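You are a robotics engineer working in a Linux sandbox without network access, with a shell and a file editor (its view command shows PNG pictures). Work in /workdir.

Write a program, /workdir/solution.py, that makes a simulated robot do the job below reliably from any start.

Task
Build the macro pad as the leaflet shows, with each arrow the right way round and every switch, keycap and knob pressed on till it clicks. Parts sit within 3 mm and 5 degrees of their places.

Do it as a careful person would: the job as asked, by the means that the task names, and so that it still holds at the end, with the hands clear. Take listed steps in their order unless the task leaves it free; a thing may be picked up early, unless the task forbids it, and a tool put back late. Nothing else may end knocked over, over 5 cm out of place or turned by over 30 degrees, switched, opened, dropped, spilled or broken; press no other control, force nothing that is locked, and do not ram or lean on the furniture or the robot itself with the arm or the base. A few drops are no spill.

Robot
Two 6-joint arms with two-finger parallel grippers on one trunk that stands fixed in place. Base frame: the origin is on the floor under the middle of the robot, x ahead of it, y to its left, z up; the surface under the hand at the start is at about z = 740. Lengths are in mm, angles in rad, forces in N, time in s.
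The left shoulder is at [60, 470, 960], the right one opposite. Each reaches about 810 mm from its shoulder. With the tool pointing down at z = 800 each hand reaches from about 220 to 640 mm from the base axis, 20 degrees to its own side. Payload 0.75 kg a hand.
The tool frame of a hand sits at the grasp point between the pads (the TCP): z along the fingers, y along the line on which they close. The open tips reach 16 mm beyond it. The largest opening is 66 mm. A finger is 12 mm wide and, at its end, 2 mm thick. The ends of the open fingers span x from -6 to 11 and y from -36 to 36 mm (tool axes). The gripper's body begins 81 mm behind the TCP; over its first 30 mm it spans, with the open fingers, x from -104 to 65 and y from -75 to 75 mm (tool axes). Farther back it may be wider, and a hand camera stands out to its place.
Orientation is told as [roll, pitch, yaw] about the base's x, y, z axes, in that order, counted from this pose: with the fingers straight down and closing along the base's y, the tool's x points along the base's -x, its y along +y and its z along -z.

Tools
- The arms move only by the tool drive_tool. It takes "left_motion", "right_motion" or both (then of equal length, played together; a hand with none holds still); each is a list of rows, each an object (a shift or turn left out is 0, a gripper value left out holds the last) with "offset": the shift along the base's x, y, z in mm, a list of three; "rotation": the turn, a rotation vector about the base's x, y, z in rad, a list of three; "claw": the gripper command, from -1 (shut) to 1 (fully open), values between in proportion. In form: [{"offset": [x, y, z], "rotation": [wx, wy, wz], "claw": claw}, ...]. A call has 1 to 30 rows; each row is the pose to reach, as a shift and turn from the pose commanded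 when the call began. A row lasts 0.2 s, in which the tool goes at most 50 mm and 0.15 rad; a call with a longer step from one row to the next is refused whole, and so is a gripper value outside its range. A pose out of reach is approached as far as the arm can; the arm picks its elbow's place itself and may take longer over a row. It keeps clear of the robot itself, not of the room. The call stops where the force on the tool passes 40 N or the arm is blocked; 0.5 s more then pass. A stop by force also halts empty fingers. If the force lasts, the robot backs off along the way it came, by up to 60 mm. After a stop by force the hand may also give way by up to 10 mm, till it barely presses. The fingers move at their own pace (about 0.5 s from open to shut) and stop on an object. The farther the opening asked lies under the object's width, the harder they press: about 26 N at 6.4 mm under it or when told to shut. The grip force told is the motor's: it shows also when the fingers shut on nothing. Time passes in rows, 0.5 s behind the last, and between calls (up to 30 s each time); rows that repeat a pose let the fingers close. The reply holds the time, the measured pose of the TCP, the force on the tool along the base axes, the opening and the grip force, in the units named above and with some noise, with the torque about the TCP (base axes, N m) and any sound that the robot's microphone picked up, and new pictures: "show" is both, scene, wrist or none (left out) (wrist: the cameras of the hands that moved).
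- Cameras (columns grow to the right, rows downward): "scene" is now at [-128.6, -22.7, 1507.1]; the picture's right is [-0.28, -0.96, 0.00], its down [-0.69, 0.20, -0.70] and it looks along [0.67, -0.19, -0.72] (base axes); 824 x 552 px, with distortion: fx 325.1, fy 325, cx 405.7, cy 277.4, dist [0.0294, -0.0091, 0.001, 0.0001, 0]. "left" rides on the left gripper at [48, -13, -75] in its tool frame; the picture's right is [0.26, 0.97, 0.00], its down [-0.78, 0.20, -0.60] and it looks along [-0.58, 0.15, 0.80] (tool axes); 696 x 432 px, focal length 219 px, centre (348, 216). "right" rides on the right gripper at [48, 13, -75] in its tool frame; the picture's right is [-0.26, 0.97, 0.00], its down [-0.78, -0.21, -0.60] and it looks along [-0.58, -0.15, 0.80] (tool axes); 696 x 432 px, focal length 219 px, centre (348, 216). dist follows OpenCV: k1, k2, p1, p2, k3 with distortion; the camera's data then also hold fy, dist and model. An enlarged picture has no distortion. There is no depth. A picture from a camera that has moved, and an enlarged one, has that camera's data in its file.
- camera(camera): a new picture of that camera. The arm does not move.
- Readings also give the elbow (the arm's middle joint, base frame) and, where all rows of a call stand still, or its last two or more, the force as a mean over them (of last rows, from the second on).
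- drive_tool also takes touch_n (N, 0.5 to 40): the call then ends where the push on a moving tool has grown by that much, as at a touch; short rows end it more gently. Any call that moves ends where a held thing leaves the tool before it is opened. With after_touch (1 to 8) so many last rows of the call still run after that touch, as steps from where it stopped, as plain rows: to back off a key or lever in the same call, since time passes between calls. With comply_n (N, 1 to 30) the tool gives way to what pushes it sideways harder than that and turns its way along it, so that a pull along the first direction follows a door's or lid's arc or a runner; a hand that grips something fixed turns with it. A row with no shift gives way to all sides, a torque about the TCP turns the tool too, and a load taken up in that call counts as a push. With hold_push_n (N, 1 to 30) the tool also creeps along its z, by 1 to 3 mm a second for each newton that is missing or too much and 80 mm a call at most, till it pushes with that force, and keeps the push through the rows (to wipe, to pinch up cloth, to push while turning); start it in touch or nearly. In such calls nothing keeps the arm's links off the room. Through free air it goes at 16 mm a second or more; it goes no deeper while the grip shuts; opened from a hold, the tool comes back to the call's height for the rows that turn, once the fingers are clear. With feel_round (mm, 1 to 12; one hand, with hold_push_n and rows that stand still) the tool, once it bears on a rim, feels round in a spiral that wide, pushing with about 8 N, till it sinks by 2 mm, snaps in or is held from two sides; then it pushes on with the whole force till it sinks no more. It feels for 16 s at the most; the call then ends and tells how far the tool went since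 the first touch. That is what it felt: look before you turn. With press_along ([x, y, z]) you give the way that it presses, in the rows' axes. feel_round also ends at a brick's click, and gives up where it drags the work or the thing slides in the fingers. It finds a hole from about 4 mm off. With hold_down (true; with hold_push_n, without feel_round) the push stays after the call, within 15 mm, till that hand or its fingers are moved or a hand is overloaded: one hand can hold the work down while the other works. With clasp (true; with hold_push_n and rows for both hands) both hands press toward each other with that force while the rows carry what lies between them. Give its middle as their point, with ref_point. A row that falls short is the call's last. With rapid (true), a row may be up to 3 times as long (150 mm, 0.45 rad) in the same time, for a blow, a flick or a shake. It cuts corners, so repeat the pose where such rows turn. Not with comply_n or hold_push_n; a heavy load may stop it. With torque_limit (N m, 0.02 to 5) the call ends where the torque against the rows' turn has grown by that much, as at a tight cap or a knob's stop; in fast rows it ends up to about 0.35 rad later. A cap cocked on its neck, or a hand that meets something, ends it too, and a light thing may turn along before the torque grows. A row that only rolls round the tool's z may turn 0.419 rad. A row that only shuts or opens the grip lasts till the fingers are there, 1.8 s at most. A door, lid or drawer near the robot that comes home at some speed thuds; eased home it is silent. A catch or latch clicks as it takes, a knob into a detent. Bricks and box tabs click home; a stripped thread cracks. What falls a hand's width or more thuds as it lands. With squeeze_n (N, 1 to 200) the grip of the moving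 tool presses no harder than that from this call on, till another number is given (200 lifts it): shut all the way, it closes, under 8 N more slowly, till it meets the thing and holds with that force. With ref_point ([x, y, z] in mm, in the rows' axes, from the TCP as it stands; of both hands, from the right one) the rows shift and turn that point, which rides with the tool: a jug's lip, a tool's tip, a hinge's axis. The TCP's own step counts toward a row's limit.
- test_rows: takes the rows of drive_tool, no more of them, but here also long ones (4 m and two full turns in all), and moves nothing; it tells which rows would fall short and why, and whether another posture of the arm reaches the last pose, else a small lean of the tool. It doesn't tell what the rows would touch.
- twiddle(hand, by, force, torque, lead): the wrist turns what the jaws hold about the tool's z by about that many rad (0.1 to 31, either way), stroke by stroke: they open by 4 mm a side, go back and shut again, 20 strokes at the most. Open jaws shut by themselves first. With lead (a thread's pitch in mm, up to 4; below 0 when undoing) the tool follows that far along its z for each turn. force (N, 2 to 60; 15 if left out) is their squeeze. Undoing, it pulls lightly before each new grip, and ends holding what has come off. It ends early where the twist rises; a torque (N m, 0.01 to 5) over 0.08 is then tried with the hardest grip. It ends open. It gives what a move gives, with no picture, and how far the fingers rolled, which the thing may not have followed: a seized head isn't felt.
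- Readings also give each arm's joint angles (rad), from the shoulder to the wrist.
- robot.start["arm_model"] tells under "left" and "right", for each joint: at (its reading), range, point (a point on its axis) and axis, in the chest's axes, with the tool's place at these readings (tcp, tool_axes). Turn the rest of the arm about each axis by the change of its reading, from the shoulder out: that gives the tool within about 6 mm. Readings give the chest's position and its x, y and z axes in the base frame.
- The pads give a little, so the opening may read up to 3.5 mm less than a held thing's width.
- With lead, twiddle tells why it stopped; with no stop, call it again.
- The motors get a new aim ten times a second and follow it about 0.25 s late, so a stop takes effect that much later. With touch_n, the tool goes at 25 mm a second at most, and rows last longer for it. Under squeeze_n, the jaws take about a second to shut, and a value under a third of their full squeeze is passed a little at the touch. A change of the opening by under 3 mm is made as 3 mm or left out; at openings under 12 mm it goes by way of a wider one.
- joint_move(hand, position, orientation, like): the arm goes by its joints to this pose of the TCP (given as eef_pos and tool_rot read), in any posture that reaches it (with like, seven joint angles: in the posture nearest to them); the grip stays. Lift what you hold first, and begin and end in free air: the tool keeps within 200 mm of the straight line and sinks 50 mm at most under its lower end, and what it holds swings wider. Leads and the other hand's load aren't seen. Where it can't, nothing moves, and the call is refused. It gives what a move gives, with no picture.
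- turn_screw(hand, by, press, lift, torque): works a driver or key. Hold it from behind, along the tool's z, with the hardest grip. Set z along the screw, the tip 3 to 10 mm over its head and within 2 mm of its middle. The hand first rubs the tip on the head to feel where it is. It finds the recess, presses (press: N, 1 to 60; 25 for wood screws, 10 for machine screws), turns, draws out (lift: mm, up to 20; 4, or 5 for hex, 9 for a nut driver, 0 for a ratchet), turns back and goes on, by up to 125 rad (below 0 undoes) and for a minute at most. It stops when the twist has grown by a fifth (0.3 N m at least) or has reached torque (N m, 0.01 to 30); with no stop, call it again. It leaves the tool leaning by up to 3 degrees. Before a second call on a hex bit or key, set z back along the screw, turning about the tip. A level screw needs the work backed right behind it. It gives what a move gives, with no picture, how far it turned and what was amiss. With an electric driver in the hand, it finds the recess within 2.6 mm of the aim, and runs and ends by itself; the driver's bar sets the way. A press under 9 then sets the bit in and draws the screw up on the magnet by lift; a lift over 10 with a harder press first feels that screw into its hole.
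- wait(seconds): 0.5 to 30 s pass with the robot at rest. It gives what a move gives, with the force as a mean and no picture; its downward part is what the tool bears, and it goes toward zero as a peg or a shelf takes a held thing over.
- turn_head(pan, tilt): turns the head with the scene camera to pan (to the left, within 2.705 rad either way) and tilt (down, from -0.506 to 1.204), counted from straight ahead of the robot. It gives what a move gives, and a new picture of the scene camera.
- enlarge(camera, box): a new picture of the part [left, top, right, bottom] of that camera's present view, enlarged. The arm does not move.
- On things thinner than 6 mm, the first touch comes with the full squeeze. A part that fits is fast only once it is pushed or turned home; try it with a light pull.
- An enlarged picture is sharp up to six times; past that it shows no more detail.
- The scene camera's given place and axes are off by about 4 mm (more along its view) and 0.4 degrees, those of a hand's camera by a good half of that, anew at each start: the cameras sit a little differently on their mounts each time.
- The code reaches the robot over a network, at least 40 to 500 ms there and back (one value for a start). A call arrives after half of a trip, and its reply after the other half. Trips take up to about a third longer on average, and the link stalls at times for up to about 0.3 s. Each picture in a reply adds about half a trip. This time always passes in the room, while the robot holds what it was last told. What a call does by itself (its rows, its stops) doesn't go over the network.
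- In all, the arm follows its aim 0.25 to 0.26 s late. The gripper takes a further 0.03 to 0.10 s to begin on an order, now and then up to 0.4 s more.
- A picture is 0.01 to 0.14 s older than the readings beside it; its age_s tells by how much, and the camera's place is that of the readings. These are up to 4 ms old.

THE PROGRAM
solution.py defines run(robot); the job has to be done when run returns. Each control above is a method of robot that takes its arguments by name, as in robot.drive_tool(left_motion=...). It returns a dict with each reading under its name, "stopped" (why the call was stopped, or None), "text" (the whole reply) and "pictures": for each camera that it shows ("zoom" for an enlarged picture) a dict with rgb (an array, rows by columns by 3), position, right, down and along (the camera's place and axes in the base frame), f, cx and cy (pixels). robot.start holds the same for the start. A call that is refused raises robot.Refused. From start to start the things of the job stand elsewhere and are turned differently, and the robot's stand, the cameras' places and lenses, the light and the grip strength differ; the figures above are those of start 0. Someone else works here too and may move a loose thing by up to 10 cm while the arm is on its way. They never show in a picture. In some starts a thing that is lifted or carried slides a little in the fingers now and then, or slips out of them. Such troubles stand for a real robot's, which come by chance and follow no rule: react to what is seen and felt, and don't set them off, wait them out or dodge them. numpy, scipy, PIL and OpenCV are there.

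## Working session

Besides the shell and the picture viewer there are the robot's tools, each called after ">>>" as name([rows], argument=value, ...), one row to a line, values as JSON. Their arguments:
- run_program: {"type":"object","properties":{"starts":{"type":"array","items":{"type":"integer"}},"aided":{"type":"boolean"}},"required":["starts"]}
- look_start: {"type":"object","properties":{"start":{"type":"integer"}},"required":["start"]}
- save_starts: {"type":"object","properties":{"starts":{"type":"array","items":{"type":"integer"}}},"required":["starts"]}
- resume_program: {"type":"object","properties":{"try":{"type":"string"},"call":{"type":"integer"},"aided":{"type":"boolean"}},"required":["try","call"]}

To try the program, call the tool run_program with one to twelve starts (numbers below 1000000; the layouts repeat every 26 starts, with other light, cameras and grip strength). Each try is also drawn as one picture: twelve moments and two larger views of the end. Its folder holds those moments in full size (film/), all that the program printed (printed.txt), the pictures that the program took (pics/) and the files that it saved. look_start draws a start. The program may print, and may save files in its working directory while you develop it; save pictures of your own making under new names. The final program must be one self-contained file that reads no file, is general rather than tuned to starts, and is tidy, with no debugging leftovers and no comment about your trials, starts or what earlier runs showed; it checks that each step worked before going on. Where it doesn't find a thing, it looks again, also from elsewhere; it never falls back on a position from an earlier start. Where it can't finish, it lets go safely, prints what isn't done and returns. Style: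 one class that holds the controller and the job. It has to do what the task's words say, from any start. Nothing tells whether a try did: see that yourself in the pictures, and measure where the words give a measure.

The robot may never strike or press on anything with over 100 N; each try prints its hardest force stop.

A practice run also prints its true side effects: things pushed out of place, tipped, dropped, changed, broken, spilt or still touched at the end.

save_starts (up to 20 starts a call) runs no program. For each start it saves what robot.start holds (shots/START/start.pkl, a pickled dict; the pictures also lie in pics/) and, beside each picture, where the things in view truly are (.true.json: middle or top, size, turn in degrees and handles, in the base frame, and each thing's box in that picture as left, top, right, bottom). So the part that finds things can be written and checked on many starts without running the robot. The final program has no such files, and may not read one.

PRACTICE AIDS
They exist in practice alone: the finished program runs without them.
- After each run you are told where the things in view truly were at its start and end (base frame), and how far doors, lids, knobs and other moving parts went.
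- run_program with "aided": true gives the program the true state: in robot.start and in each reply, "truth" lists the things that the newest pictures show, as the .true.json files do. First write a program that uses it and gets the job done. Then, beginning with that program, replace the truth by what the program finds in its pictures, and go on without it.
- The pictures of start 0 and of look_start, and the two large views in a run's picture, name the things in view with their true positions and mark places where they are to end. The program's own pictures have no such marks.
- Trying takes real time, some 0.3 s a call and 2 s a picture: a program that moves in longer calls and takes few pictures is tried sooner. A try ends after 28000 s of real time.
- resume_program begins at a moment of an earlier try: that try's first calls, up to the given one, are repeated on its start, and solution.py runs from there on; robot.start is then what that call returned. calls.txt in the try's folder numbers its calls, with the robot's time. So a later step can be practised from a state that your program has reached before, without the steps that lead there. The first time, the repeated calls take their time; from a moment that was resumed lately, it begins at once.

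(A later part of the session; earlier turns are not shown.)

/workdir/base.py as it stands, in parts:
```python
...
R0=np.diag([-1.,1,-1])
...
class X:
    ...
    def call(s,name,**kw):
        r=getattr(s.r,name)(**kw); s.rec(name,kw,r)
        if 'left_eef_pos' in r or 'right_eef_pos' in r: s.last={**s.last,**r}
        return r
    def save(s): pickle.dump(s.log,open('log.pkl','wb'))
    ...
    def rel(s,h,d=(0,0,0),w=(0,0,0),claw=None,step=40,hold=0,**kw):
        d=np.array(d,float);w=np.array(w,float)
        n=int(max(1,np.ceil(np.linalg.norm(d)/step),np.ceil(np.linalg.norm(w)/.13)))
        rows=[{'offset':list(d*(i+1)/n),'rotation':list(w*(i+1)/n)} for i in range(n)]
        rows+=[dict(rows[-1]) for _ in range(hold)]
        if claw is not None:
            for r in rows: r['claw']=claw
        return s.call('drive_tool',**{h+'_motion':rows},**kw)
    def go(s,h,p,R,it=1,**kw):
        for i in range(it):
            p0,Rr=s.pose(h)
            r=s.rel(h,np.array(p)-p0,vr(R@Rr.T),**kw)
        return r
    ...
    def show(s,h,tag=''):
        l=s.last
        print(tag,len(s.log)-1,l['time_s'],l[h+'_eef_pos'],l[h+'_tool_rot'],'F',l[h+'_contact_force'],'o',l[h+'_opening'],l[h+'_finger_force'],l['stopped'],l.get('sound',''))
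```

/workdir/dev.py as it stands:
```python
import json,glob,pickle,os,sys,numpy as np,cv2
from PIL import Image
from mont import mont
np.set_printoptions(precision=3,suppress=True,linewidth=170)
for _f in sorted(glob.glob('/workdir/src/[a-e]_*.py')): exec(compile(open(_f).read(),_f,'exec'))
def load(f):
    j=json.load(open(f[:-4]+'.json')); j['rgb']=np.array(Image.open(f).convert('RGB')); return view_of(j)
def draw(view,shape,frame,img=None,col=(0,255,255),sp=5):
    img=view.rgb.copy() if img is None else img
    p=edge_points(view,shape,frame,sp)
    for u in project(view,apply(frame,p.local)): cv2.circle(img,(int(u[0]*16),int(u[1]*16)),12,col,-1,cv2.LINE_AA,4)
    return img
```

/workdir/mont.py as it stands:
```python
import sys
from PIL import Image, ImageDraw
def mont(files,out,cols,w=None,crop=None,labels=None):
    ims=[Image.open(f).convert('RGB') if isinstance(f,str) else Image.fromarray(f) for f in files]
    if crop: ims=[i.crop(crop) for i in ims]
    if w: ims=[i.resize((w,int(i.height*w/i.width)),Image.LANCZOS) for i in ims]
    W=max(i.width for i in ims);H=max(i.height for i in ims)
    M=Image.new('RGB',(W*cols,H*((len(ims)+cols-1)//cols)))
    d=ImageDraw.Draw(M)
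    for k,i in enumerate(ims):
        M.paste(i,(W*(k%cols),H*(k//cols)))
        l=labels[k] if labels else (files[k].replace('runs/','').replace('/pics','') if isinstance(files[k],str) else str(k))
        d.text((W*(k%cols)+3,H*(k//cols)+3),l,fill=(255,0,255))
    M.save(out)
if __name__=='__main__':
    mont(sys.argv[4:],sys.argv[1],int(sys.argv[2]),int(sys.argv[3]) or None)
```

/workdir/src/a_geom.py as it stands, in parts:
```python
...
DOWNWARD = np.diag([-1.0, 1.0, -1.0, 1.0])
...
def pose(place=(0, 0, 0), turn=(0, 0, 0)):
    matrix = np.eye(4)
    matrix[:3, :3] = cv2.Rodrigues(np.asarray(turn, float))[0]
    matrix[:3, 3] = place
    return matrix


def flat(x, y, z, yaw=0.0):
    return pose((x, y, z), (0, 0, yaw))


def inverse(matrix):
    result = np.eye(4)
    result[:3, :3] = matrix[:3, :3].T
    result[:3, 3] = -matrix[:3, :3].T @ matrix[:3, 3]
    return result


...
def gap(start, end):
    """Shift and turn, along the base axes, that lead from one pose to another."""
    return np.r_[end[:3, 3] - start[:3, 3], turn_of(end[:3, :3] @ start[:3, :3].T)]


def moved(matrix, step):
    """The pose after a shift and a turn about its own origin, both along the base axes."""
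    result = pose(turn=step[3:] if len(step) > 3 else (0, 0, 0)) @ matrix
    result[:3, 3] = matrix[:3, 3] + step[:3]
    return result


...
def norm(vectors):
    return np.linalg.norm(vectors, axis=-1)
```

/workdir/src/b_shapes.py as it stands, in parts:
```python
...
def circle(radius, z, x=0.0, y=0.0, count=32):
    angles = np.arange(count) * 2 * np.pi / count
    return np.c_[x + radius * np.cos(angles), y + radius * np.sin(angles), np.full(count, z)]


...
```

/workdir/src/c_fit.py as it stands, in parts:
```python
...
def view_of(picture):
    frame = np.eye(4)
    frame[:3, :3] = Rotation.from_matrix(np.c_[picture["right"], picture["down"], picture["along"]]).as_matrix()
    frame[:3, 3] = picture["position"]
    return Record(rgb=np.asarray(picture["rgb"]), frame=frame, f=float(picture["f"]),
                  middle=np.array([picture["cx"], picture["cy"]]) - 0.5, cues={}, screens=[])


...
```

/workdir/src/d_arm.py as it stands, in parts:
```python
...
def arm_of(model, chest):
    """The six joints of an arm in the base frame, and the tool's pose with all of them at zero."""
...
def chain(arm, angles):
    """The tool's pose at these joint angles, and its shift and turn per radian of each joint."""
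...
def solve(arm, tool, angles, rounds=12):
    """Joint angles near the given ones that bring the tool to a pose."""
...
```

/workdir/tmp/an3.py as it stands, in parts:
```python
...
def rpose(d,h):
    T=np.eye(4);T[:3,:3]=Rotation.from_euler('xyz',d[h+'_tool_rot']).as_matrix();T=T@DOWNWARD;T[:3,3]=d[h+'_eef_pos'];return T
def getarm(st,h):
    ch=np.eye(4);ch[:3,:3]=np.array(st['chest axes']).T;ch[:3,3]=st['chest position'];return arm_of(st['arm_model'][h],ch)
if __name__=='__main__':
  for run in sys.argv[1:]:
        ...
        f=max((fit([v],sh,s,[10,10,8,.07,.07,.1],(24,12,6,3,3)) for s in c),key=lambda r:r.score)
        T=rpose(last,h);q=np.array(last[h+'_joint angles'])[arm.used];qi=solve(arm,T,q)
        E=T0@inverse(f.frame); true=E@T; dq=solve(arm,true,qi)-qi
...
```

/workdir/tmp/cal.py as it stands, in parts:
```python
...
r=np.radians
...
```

```bash
cd /workdir; cat > tmp/an4.py <<'E'
from an3 import *
for run in sys.argv[1:]:
    out,T0,am=pickle.load(open(f'/workdir/tmp/{run}.pkl','rb'))
    log=pickle.load(open(f'/workdir/runs/{run}/log.pkl','rb'));st=log[0][2]
    for h in('left','right'):
        arm=getarm(st,h);p=st['pictures'][h];M=inverse(rpose(st,h))@view_of({**p,'rgb':0}).frame
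        o=[a for a in out if a[0]==h]
        Q=[solve(arm,a[3]@inverse(M),a[2]) for a in o]
        def res(x,full=False):
            R=[];Mt=M@pose(x[6:9],x[9:12]*.01);P=moved(T0,np.r_[x[12:15],0,0,x[15]*.01])
            for a,q in zip(o,Q):
                T,J=chain(arm,q)
                arm_=J[2,1:3]/500
                dq=x[:6]*.01+np.r_[0,arm_*x[16:18]*.01,0,0,0]
                cam=chain(arm,q+dq)[0]@Mt
                pred=a[3]@inverse(cam)@P
                g=gap(pred,a[4].frame)
                R.append(g)
            if full: return np.array(R)
            return np.r_[(np.array(R)/[.3,.3,.3,.005,.005,.003]).ravel(),x[:6]/4,x[6:9]/2,x[9:12]/.5,x[12:15]/.4,x[15]/.5,x[16:]/2]
        s=least_squares(res,np.zeros(18));R=res(s.x,True)*[1,1,1,57,57,57]
        print(run,h,'mount',M[:3,3],'dq deg',(s.x[:6]*.573).round(1),'mount err',s.x[6:9].round(1),(s.x[9:12]*.573).round(2),'flex',s.x[16:].round(1))
        print('  rms big',R[:15].std(0).round(2),'small',R[15:].std(0).round(2), 'max',np.abs(R).max(0).round(2))
        if run.endswith('23'):
          # small steps
          az=None;prev=None;rows=[]
          for name,kw,d in log:
            if name=='drive_tool' and h+'_motion' in kw:
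                m=kw[h+'_motion'];T=rpose(d,h)
                if len(m)==1 and abs(norm(np.array(m[0]['offset']))-1)<1e-3:
                    az=np.arctan2(T0[1,3]-(470 if h=='left' else -470),T0[0,3]-60);Z=flat(0,0,0,-az)[:3,:3]
                    rows.append(np.r_[Z@m[0]['offset'],Z@(T[:3,3]-prev[:3,3])])
                prev=T
          rows=np.array(rows)
          for k in range(3): print('  axis',k);print(rows[18*k:18*k+18].T[[k,3,4,5]].round(1))
E
cd tmp; python3 an4.py 010_start23 010_start12; python3 - <<'E'
import pickle
log=pickle.load(open('/workdir/runs/010_start23/log.pkl','rb'))
print(log[60][1],log[60][2]['text'][:1500]);print(log[60][2].keys())
E
```

```text
010_start23 left mount [ 47.443 -13.979 -76.22 ] dq deg [-0.3  0.2  0.   0.9 -0.5  4.8] mount err [ 0.2 -1.  -1.2] [-0.06  0.14  0.  ] flex [-0.1  0.2]
  rms big [0.15 0.13 0.16 0.05 0.17 0.02] small [0.14 0.14 0.1  0.01 0.02 0.01] max [0.38 0.31 0.44 0.2  0.45 0.04]
  axis 0
[[ 1.   1.   1.   1.   1.   1.  -1.  -1.  -1.  -1.  -1.  -1.  -1.  -1.  -1.   1.   1.   1. ]
 [ 2.   0.8  1.3  0.5  1.4  0.7  0.1 -0.1 -2.2 -1.8 -0.7 -2.6 -0.2 -2.7 -1.1  0.   0.5  2.1]
 [ 0.9  0.2  0.   0.1 -0.3  0.3  0.   0.  -0.  -0.  -0.   0.1 -0.  -0.1  0.1  0.   0.1  0.1]
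 [ 0.  -0.1 -0.2  0.5 -0.7  0.6  0.  -0.1 -3.5 -2.2 -1.  -3.5 -0.3 -3.7  0.   0.2  0.6  3. ]]
  axis 1
[[ 1.   1.   1.   1.   1.   1.  -1.  -1.  -1.  -1.  -1.  -1.  -1.  -1.  -1.   1.   1.   1. ]
 [ 0.2  0.4 -0.   0.1  0.1  0.1  0.1  0.1  0.4  0.1 -0.1 -0.1  0.1  0.2  0.   0.   0.   0. ]
 [ 0.   1.5  1.3  0.   0.7  1.2  0.   0.  -0.2 -0.6 -0.6 -1.6 -0.3 -1.3 -0.9  0.   0.   0.1]
 [ 0.3  0.3  0.2  0.2  0.1  0.5  0.2  0.2  0.2  0.2 -0.1  0.3  0.1  0.2  0.   0.1  0.1  0.1]]
  axis 2
[[ 1.   1.   1.   1.   1.   1.  -1.  -1.  -1.  -1.  -1.  -1.  -1.  -1.  -1.   1.   1.   1. ]
 [ 0.  -0.2 -0.3 -0.2 -0.2 -0.5  0.1  0.1  0.   0.1  0.3  1.   0.   0.   0.4  0.  -0.1  0. ]
 [ 0.3  0.1 -0.3 -0.   0.1  0.3  0.  -0.2  0.   0.  -0.   0.2  0.   0.1 -0.1  0.1  0.   0. ]
 [ 0.1  0.1  0.2  0.2  0.2  0.3  0.3  0.5  0.1  0.1  0.1 -0.1 -0.1  0.   0.  -0.1  0.   0. ]]
010_start23 right mount [ 48.264  12.552 -74.257] dq deg [-0.7  0.1 -0.1  0.7  0.6 -2.8] mount err [-0.8 -0.5 -0.4] [-0.14 -0.09 -0.11] flex [ 0.1 -0.5]
  rms big [0.18 0.27 0.17 0.13 0.13 0.04] small [0.1  0.07 0.11 0.02 0.04 0.02] max [0.56 0.75 0.31 0.44 0.29 0.1 ]
  axis 0
[[ 1.   1.   1.   1.   1.   1.  -1.  -1.  -1.  -1.  -1.  -1.  -1.  -1.  -1.   1.   1.   1. ]
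 [ 1.1  1.4  1.8  0.1  1.2  0.8  0.1  0.1 -0.1 -1.6 -0.6 -2.7 -0.3 -2.1 -1.1 -0.1  0.1  0.7]
 [ 0.9 -0.1  0.1 -0.  -0.1  0.  -0.   0.1  0.   0.3 -0.3  0.3  0.1 -0.2 -0.1  0.  -0.1  0.3]
 [-1.2  0.5  0.1  0.   0.1  0.3  0.   0.  -0.1 -1.4 -0.7 -2.2 -0.3 -1.8 -1.   0.1  0.1  0.7]]
  axis 1
[[ 1.   1.   1.   1.   1.   1.  -1.  -1.  -1.  -1.  -1.  -1.  -1.  -1.  -1.   1.   1.   1. ]
 [ 0.6  0.2  0.2  0.3  0.  -0.1  0.1  0.2  0.4  0.1 -0.2  0.   0.1  0.1  0.1  0.1  0.1  0.1]
 [ 0.   0.5  0.7  1.6  0.5  1.6  0.1  0.  -1.6  0.1 -1.4 -0.2 -1.6 -0.3 -1.6  0.1 -0.   0.3]
 [ 0.4  0.2  0.1  0.3  0.1  0.   0.1  0.1  0.4  0.1 -0.2  0.1  0.2  0.1  0.   0.1  0.1  0.2]]
  axis 2
[[ 1.   1.   1.   1.   1.   1.  -1.  -1.  -1.  -1.  -1.  -1.  -1.  -1.  -1.   1.   1.   1. ]
 [-0.4  0.2 -0.5 -0.3 -0.4 -0.7  0.1  0.1  0.6  0.1  1.1  0.4  0.3  0.1  0.2  0.1 -0.1 -0.1]
 [ 0.2  0.   0.   0.1  0.  -0.1 -0.   0.1  0.   0.1  0.2  0.  -0.1  0.1  0.   0.1  0.1 -0.1]
 [ 0.1  0.1  0.1  0.1  0.2  0.2  0.2  0.1  0.2  0.1  0.   0.  -0.1 -0.1  0.  -0.1  0.  -0.1]]
010_start12 left mount [ 47.66  -13.472 -76.301] dq deg [ 0.4  1.  -0.7 -2.2  0.5  0.4] mount err [-1.3 -0.9  0.1] [-0.06  0.29  0.23] flex [ 0.5 -0.8]
  rms big [0.18 0.21 0.15 0.13 0.19 0.04] small [0.09 0.11 0.1  0.01 0.02 0.01] max [0.47 0.48 0.3  0.35 0.58 0.08]
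010_start12 right mount [ 48.172  12.802 -74.008] dq deg [ 0.2  1.  -1.2 -1.7  1.9 -0.9] mount err [-3.5  2.5  2.2] [0.05 0.18 0.19] flex [ 0.9 -0.8]
  rms big [0.44 0.43 0.16 0.21 0.28 0.06] small [0.11 0.1  0.12 0.02 0.03 0.01] max [1.42 1.04 0.34 0.41 0.69 0.18]
{'camera': 'left', 'box': [191, 120, 491, 306]} 2.32 times; it has an f, cx and cy of its own
dict_keys(['stopped', 'text', '2.32 times; it has an f, cx and cy of its own', 'truth', 'pictures'])
```

```bash
cd /workdir
cat > tmp/an5.py <<'E'
from an3 import *
def series(run,h):
    log=pickle.load(open(f'/workdir/runs/{run}/log.pkl','rb'));st=log[0][2];arm=getarm(st,h)
    C=rpose(st,h);C[:3,:3]=DOWNWARD[:3,:3];qc=solve(arm,C,arm.at);rows=[]
    for name,kw,d in log:
        if name=='drive_tool' and h+'_motion' in kw:
            m=kw[h+'_motion'][-1];C=moved(C,np.r_[m['offset'],m['rotation']]);q=np.array(d[h+'_joint angles'])[arm.used]
            qc=solve(arm,C,q);rows.append((qc,solve(arm,rpose(d,h),q),d['time_s'],d[h+'_contact_force']))
    return rows
def plot(curves,out,W=1500,H=150):
    img=np.full((H*len(curves),W,3),255,np.uint8)
    for k,cs in enumerate(curves):
        lo=min(np.min(c) for c in cs);hi=max(np.max(c) for c in cs)+1e-9
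        for c,col in zip(cs,[(255,0,0),(0,0,255),(0,160,0),(0,0,0)]):
            p=np.c_[np.linspace(60,W-5,len(c)),k*H+H-8-(np.array(c)-lo)/(hi-lo)*(H-16)].astype(np.int32)
            cv2.polylines(img,[p],False,col,1,cv2.LINE_AA)
            for u in p: cv2.circle(img,tuple(map(int,u)),2,col,-1)
        cv2.putText(img,'%.1f'%hi,(0,k*H+14),0,.4,(0,0,0));cv2.putText(img,'%.1f'%lo,(0,k*H+H-4),0,.4,(0,0,0));img[k*H]=0
    Image.fromarray(img).save(out)
if __name__=='__main__':
  for run in sys.argv[1:]:
    for h in('left','right'):
        R=series(run,h);qc=np.array([r[0] for r in R]);q=np.array([r[1] for r in R])
        e=(qc-q)*1000;d=np.diff(qc,axis=0,prepend=qc[:1]*0)*1000
        print(run,h)
        for j in range(6):
            s=slice(1,18);p=d[s,j]>40;n=d[s,j]<-40
            print('  j',j,'pos',e[s,j][p].round(0),'neg',e[s,j][n].round(0))
  R=series('010_start23','left');qc=np.array([r[0] for r in R])[16:-2];q=np.array([r[1] for r in R])[16:-2]
  plot([[(qc[:,j]-qc[0,j])*1000,(q[:,j]-qc[0,j])*1000] for j in (0,1,2,4,5)],'/workdir/tmp/a.png',W=1100,H=140)
E
cd tmp; python3 an5.py 010_start23 010_start12
```

```text
010_start23 left
  j 0 pos [ 3. -0.  1.] neg [5.]
  j 1 pos [ -3.  -3. -20. -32. -40.   9.   6.   5.] neg [-40. -42. -26. -17. -18.]
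  j 2 pos [19. 13.  9. 14.  8.] neg [  1.   3.  34.  60.  72. -13. -14. -12.]
  j 3 pos [5.] neg [ -3.  -9. -14.]
  j 4 pos [-18. -15. -35. -53.  -5.  -5.] neg [-23. -23. -24. -20. -28. -16.]
  j 5 pos [ 6.  7. 19. 13. 12.] neg [ 3. -3. -1.  1. -3. -6.]
010_start23 right
  j 0 pos [3. 2.] neg [1. 2.]
  j 1 pos [ 8.  6. 20. 17. 12.] neg [-19.  -9.  -6.   2.]
  j 2 pos [16. 22.  8. 20.  9.] neg [ -5.   9.   3.  -1.  -9. -10.  -9.]
  j 3 pos [345.   5.   2.] neg [ -4. -11. -13.]
  j 4 pos [-18. -18.] neg [-16. -32. -26. -34. -34. -44. -22.]
  j 5 pos [15. 13. 11. 10.  0. 17. 16.] neg [   3.   -0.   -3.    2. -335.    1.    5.]
010_start12 left
  j 0 pos [2. 1. 1.] neg [1.]
  j 1 pos [  1.  -3.  -4. -11.   5.   4.   5.] neg [-31. -37. -20. -20. -16.]
  j 2 pos [ 4. 18.  8. 20.  8.] neg [ -6.   2.   4.   5.  14.  -5.  -6. -11.]
  j 3 pos [11.] neg [-11.  -8.]
  j 4 pos [-13. -18. -15.  -6.] neg [-20. -27. -27. -27. -24.]
  j 5 pos [ 6.  5. 14. 12. 11.] neg [ -1.  -6.  -2.  -4.  -4. -11.]
010_start12 right
  j 0 pos [1. 3. 2.] neg [2. 4.]
  j 1 pos [ 7.  8. 10. 17. 16.] neg [-7. -4.  0.]
  j 2 pos [13. 14.  7. 24. 13.] neg [ -5.   5.  -2.   5. -11. -14.]
  j 3 pos [187.   0.   1.] neg [-10. -28. -17.]
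  j 4 pos [-32. -17. -13.] neg [-15. -24. -24. -37. -35. -46. -14.]
  j 5 pos [ 8. 19. 20.  7.  6. 30. 25.] neg [   6.    1.   -3.   11. -177.   -1.    8.]
```

View /workdir/tmp/a.png

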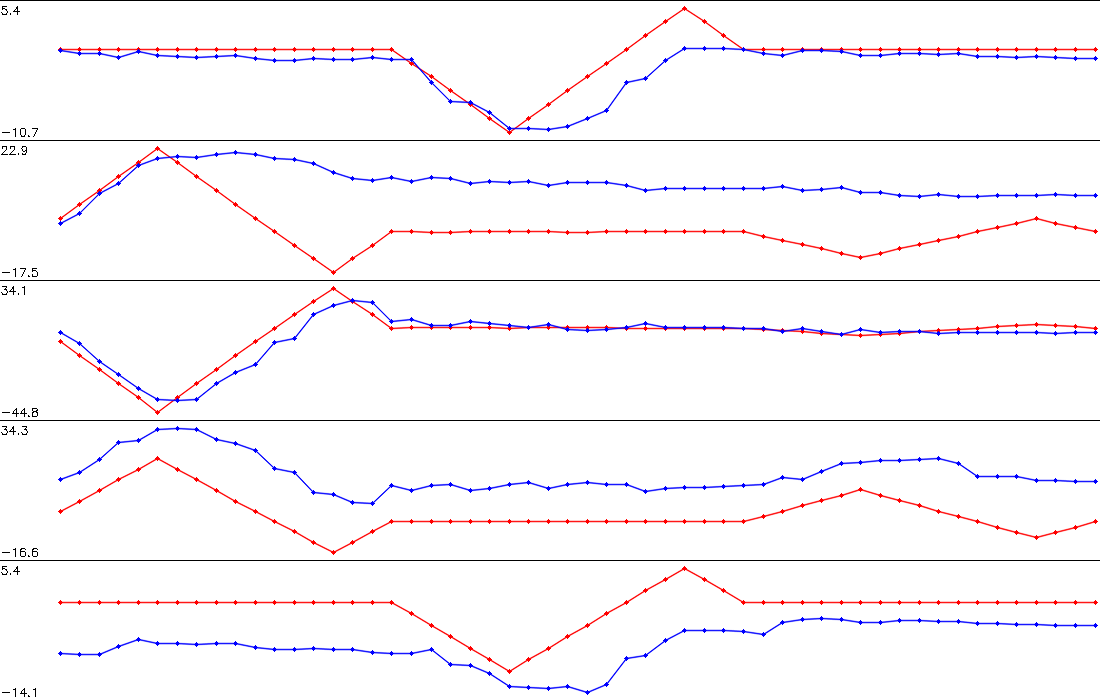

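```bash
cd /workdir
cat > e4.py <<'E'
def rpose(d,h):
    T=np.eye(4);T[:3,:3]=Rotation.from_euler('xyz',d[h+'_tool_rot']).as_matrix();T=T@DOWNWARD;T[:3,3]=d[h+'_eef_pos'];return T
def run(robot):
    x=X(robot);st=robot.start
    ch=np.eye(4);ch[:3,:3]=np.array(st['chest axes']).T;ch[:3,3]=st['chest position']
    x.go('right',[280,-400,1000],R0)
    h='left';arm=arm_of(st['arm_model'][h],ch)
    C=rpose(st,h);C[:3,:3]=DOWNWARD[:3,:3]
    def send(Ts,**kw):
        nonlocal C
        rows=[{'offset':list(gap(C,T)[:3]),'rotation':list(gap(C,T)[3:])} for T in Ts]
        r=x.call('drive_tool',**{h+'_motion':rows},**kw);C=Ts[-1];return rpose(r,h)
    def to(T):
        g=gap(C,T);n=int(max(norm(g[:3])/40,norm(g[3:])/.13))+1
        return send([moved(C,g*(i+1)/n) for i in range(n)]+[T])
    band=np.array([.003,.015,.011,.008,.008,.007])
    for P,tilt in (((400,100,850),0),((420,0,850),-.25)):
        az=np.arctan2(P[1]-470,P[0]-60)
        G=flat(*P,az)@pose(turn=(0,tilt,0))@DOWNWARD
        to(moved(G,[0,0,30]))
        q=solve(arm,G,np.array(x.last[h+'_joint angles'])[arm.used]);J=chain(arm,q)[1]
        dn=np.linalg.solve(J,[0,0,-1,0,0,0]);print('q',q.round(2),'down',(dn*1000).round(2))
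        sg=np.where(np.abs(dn)>1e-5,np.sign(dn),1)
        Z=flat(0,0,0,-az)[:3,:3]
        def err(T,G): g=gap(G,T);return np.r_[Z@g[:3],Z@g[3:]*57.3].round(1)
        for mode in('ilc','dither'):
            b=np.zeros(6)
            for k in range(7):
                if k==4: G=moved(G,[.7,.5,0]);q=solve(arm,G,q)
                base=chain(arm,q)[0]
                F=lambda dq:chain(arm,q+dq)[0]@inverse(base)@G
                if mode=='ilc': Ts=[F(b-sg*band*w) for w in(3.5,3.5,2.5,1.6,.8,.3,0,0)]
                else: Ts=[F(b+sg*band*w) for w in(2.6,-2.3,2,-1.7,1.4,-1.1,.8,-.5,0,0)]
                T=send(Ts);e1=err(T,G)
                T2=rpose(x.call('wait',seconds=1),h)
                print(mode,k,e1,'after wait',err(T2,G)[:3])
                b-=np.linalg.solve(J,gap(G,T2))*(1 if k<2 else .7)
            for k in range(1,6):
                G2=moved(G,[0,0,-1.5*k]);T=send([moved(F(b),[0,0,-1.5*k])]*2);print('   down',k,err(T,G2),x.last[h+'_contact_force'])
    to(flat(330,60,860,0)@DOWNWARD)
    for c in(1,0,-.55,-1):
        x.rel(h,claw=c,hold=3);x.show(h)
        x.call('camera',camera=h)
        x.call('enlarge',camera=h,box=[240,130,440,254])
    x.rel(h,claw=-.4,hold=3)
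    to(flat(380,0,900,0)@DOWNWARD)
    x.call('turn_head',pan=0,tilt=.87)
    x.call('enlarge',camera='scene',box=[340,200,472,288])
    to(flat(380,0,900,-1.57)@DOWNWARD)
    x.call('enlarge',camera='scene',box=[340,200,472,288])
    x.save()
E
cat src/a_geom.py src/d_arm.py base.py e4.py > solution.py
```

```text
(no output)
```

>>> run_program(starts=[7], aided=true)

```text
start 7: the program crashed; ended at 39 s after 22 calls; force stops 0; side effects: none; picture: runs/011_start7/film.png
truly, at the start (base frame, mm): macro pad case middle [470.0, 109.0, 750.0], turned 170.0 degrees; keypad circuit board middle [338.0, 306.0, 749.0], turned 147.0 degrees; switch plate middle [328.0, 60.0, 756.0], turned -87.0 degrees; key switch middle [462.0, 190.0, 748.0], turned -84.0 degrees; red keycap middle [521.0, -12.0, 746.0], turned -81.0 degrees; key switch middle [382.0, 211.0, 748.0], turned -127.0 degrees; orange keycap middle [471.0, -13.0, 746.0], turned -30.0 degrees; key switch middle [438.0, 283.0, 748.0], turned -110.0 degrees; yellow keycap middle [415.0, -25.0, 746.0], turned -67.0 degrees; key switch middle [579.0, 239.0, 748.0], turned -78.0 degrees; green keycap middle [459.0, 29.0, 746.0], turned 129.0 degrees; key switch middle [488.0, 275.0, 748.0], turned -121.0 degrees; blue keycap middle [512.0, -97.0, 746.0], turned -91.0 degrees; key switch middle [478.0, 237.0, 748.0], turned -80.0 degrees; purple keycap middle [366.0, -108.0, 746.0], turned 160.0 degrees; gold knob middle [567.0, 296.0, 748.0], turned -112.0 degrees
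truly, at the end (base frame, mm): macro pad case middle [470.0, 109.0, 750.0], turned 170.0 degrees; keypad circuit board middle [338.0, 306.0, 749.0], turned 147.0 degrees; switch plate middle [328.0, 60.0, 756.0], turned -87.0 degrees; key switch middle [462.0, 190.0, 748.0], turned -84.0 degrees; red keycap middle [521.0, -12.0, 746.0], turned -81.0 degrees; key switch middle [382.0, 211.0, 748.0], turned -127.0 degrees; orange keycap middle [471.0, -13.0, 746.0], turned -30.0 degrees; key switch middle [438.0, 283.0, 748.0], turned -110.0 degrees; yellow keycap middle [415.0, -25.0, 746.0], turned -67.0 degrees; key switch middle [579.0, 239.0, 748.0], turned -78.0 degrees; green keycap middle [459.0, 29.0, 746.0], turned 129.0 degrees; key switch middle [488.0, 275.0, 748.0], turned -121.0 degrees; blue keycap middle [512.0, -97.0, 746.0], turned -91.0 degrees; key switch middle [478.0, 237.0, 748.0], turned -80.0 degrees; purple keycap middle [366.0, -108.0, 746.0], turned 160.0 degrees; gold knob middle [567.0, 296.0, 748.0], turned -112.0 degrees
q [ 0.83  0.64  1.33  0.    1.17 -0.  ] down [ 0.    1.39  1.08 -0.   -2.47  0.  ]
ilc 0 [-0.5  1.7  2.6  0.1  0.2 -0.4] after wait [-0.7  1.6  2.2]
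ilc 1 [ 0.8  0.5 -1.  -0.   0.2  0.3] after wait [ 0.5  0.4 -1.3]
ilc 2 [ 0.6  0.2  0.6  0.   0.  -0.3] after wait [0.4 0.  0.3]
ilc 3 [-1.   0.4  0.7  0.  -0.1  0.1] after wait [-1.4  0.1  0.1]
ilc 4 [ 0.4  0.4  0.7 -0.1 -0.1  0.1] after wait [0.1 0.3 0.2]
ilc 5 [ 0.3  0.4  0.9 -0.1 -0.1  0. ] after wait [0.1 0.2 0.4]
ilc 6 [ 0.7 -0.3  1.   0.2  0.   0. ] after wait [ 0.3 -0.4  0.5]
   down 1 [ 0.5 -0.5  0.7  0.2 -0.1  0. ] [0.4, 0.3, 1.5]
   down 2 [ 0.4 -0.5  0.9  0.1 -0.1  0. ] [0.8, -0.3, 1.6]
   down 3 [ 0.2 -0.5  0.7  0.1 -0.1  0. ] [1.6, -1.0, 1.3]
   down 4 [ 0.5 -1.2 -0.8 -0.1 -0.1  0.1] [-0.3, -1.5, 1.2]
   down 5 [ 0.1 -1.5 -0.6 -0.1 -0.1  0.1] [0.8, -0.8, 0.2]
Traceback (most recent call last):
  File "solution.py", line 191, in run
    T=send(Ts);e1=err(T,G)
  File "solution.py", line 169, in send
    r=x.call('drive_tool',**{h+'_motion':rows},**kw);C=Ts[-1];return rpose(r,h)
  File "solution.py", line 128, in call
    r=getattr(s.r,name)(**kw); s.rec(name,kw,r)
Refused: row 2 steps farther than a row can; nothing moved
```

```bash
cd /workdir; d=$(ls -d runs/*_start7 | tail -1); head -22 $d/printed.txt; f=($d/pics/*zoom.png); g=($d/pics/*left.png); python3 mont.py tmp/a.png 3 520 ${f[@]} ${g[@]:2:3}
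```

```text
q [ 0.83  0.64  1.33  0.    1.17 -0.  ] down [ 0.    1.39  1.08 -0.   -2.47  0.  ]
ilc 0 [-0.5  1.7  2.6  0.1  0.2 -0.4] after wait [-0.7  1.6  2.2]
ilc 1 [ 0.8  0.5 -1.  -0.   0.2  0.3] after wait [ 0.5  0.4 -1.3]
ilc 2 [ 0.6  0.2  0.6  0.   0.  -0.3] after wait [0.4 0.  0.3]
ilc 3 [-1.   0.4  0.7  0.  -0.1  0.1] after wait [-1.4  0.1  0.1]
ilc 4 [ 0.4  0.4  0.7 -0.1 -0.1  0.1] after wait [0.1 0.3 0.2]
ilc 5 [ 0.3  0.4  0.9 -0.1 -0.1  0. ] after wait [0.1 0.2 0.4]
ilc 6 [ 0.7 -0.3  1.   0.2  0.   0. ] after wait [ 0.3 -0.4  0.5]
   down 1 [ 0.5 -0.5  0.7  0.2 -0.1  0. ] [0.4, 0.3, 1.5]
   down 2 [ 0.4 -0.5  0.9  0.1 -0.1  0. ] [0.8, -0.3, 1.6]
   down 3 [ 0.2 -0.5  0.7  0.1 -0.1  0. ] [1.6, -1.0, 1.3]
   down 4 [ 0.5 -1.2 -0.8 -0.1 -0.1  0.1] [-0.3, -1.5, 1.2]
   down 5 [ 0.1 -1.5 -0.6 -0.1 -0.1  0.1] [0.8, -0.8, 0.2]
Traceback (most recent call last):
  File "solution.py", line 191, in run
    T=send(Ts);e1=err(T,G)
  File "solution.py", line 169, in send
    r=x.call('drive_tool',**{h+'_motion':rows},**kw);C=Ts[-1];return rpose(r,h)Traceback (most recent call last):
  File "/workdir/mont.py", line 16, in <module>
    mont(sys.argv[4:],sys.argv[1],int(sys.argv[2]),int(sys.argv[3]) or None)
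    ~~~~^^^^^^^^^^^^^^^^^^^^^^^^^^^^^^^^^^^^^^^^^^^^^^^^^^^^^^^^^^^^^^^^^^^^
  File "/workdir/mont.py", line 4, in mont
    ims=[Image.open(f).convert('RGB') if isinstance(f,str) else Image.fromarray(f) for f in files]
         ~~~~~~~~~~^^^
FileNotFoundError: [Errno 2] No such file or directory: 'runs/011_start7/pics/*zoom.png'
```

View /workdir/tmp/a.png

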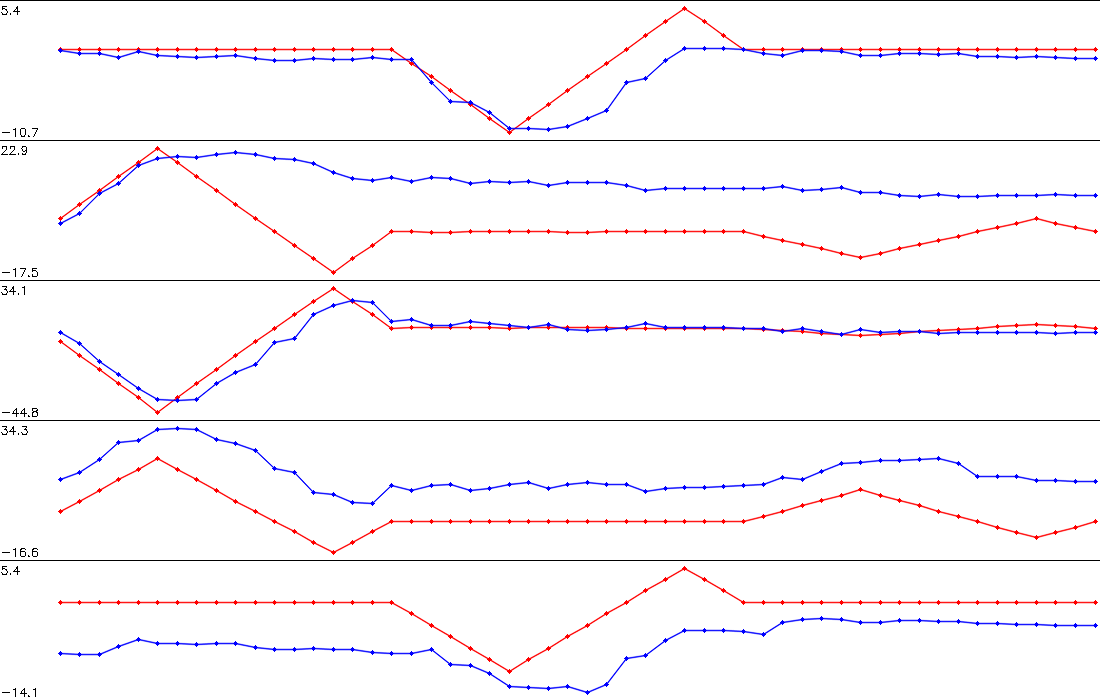

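```bash
cd /workdir && ls && wc -l src/*.py base.py e*.py dev.py
```

```text
base.py
dev.py
e1.py
e2.py
e3.py
e4.py
lay.py
mont.py
pics
runs
shots
solution.py
src
start0
tmp
   72 src/a_geom.py
  124 src/b_shapes.py
  228 src/c_fit.py
   39 src/d_arm.py
   46 base.py
   24 e1.py
   27 e2.py
   25 e3.py
   51 e4.py
   12 dev.py
  648 total
```

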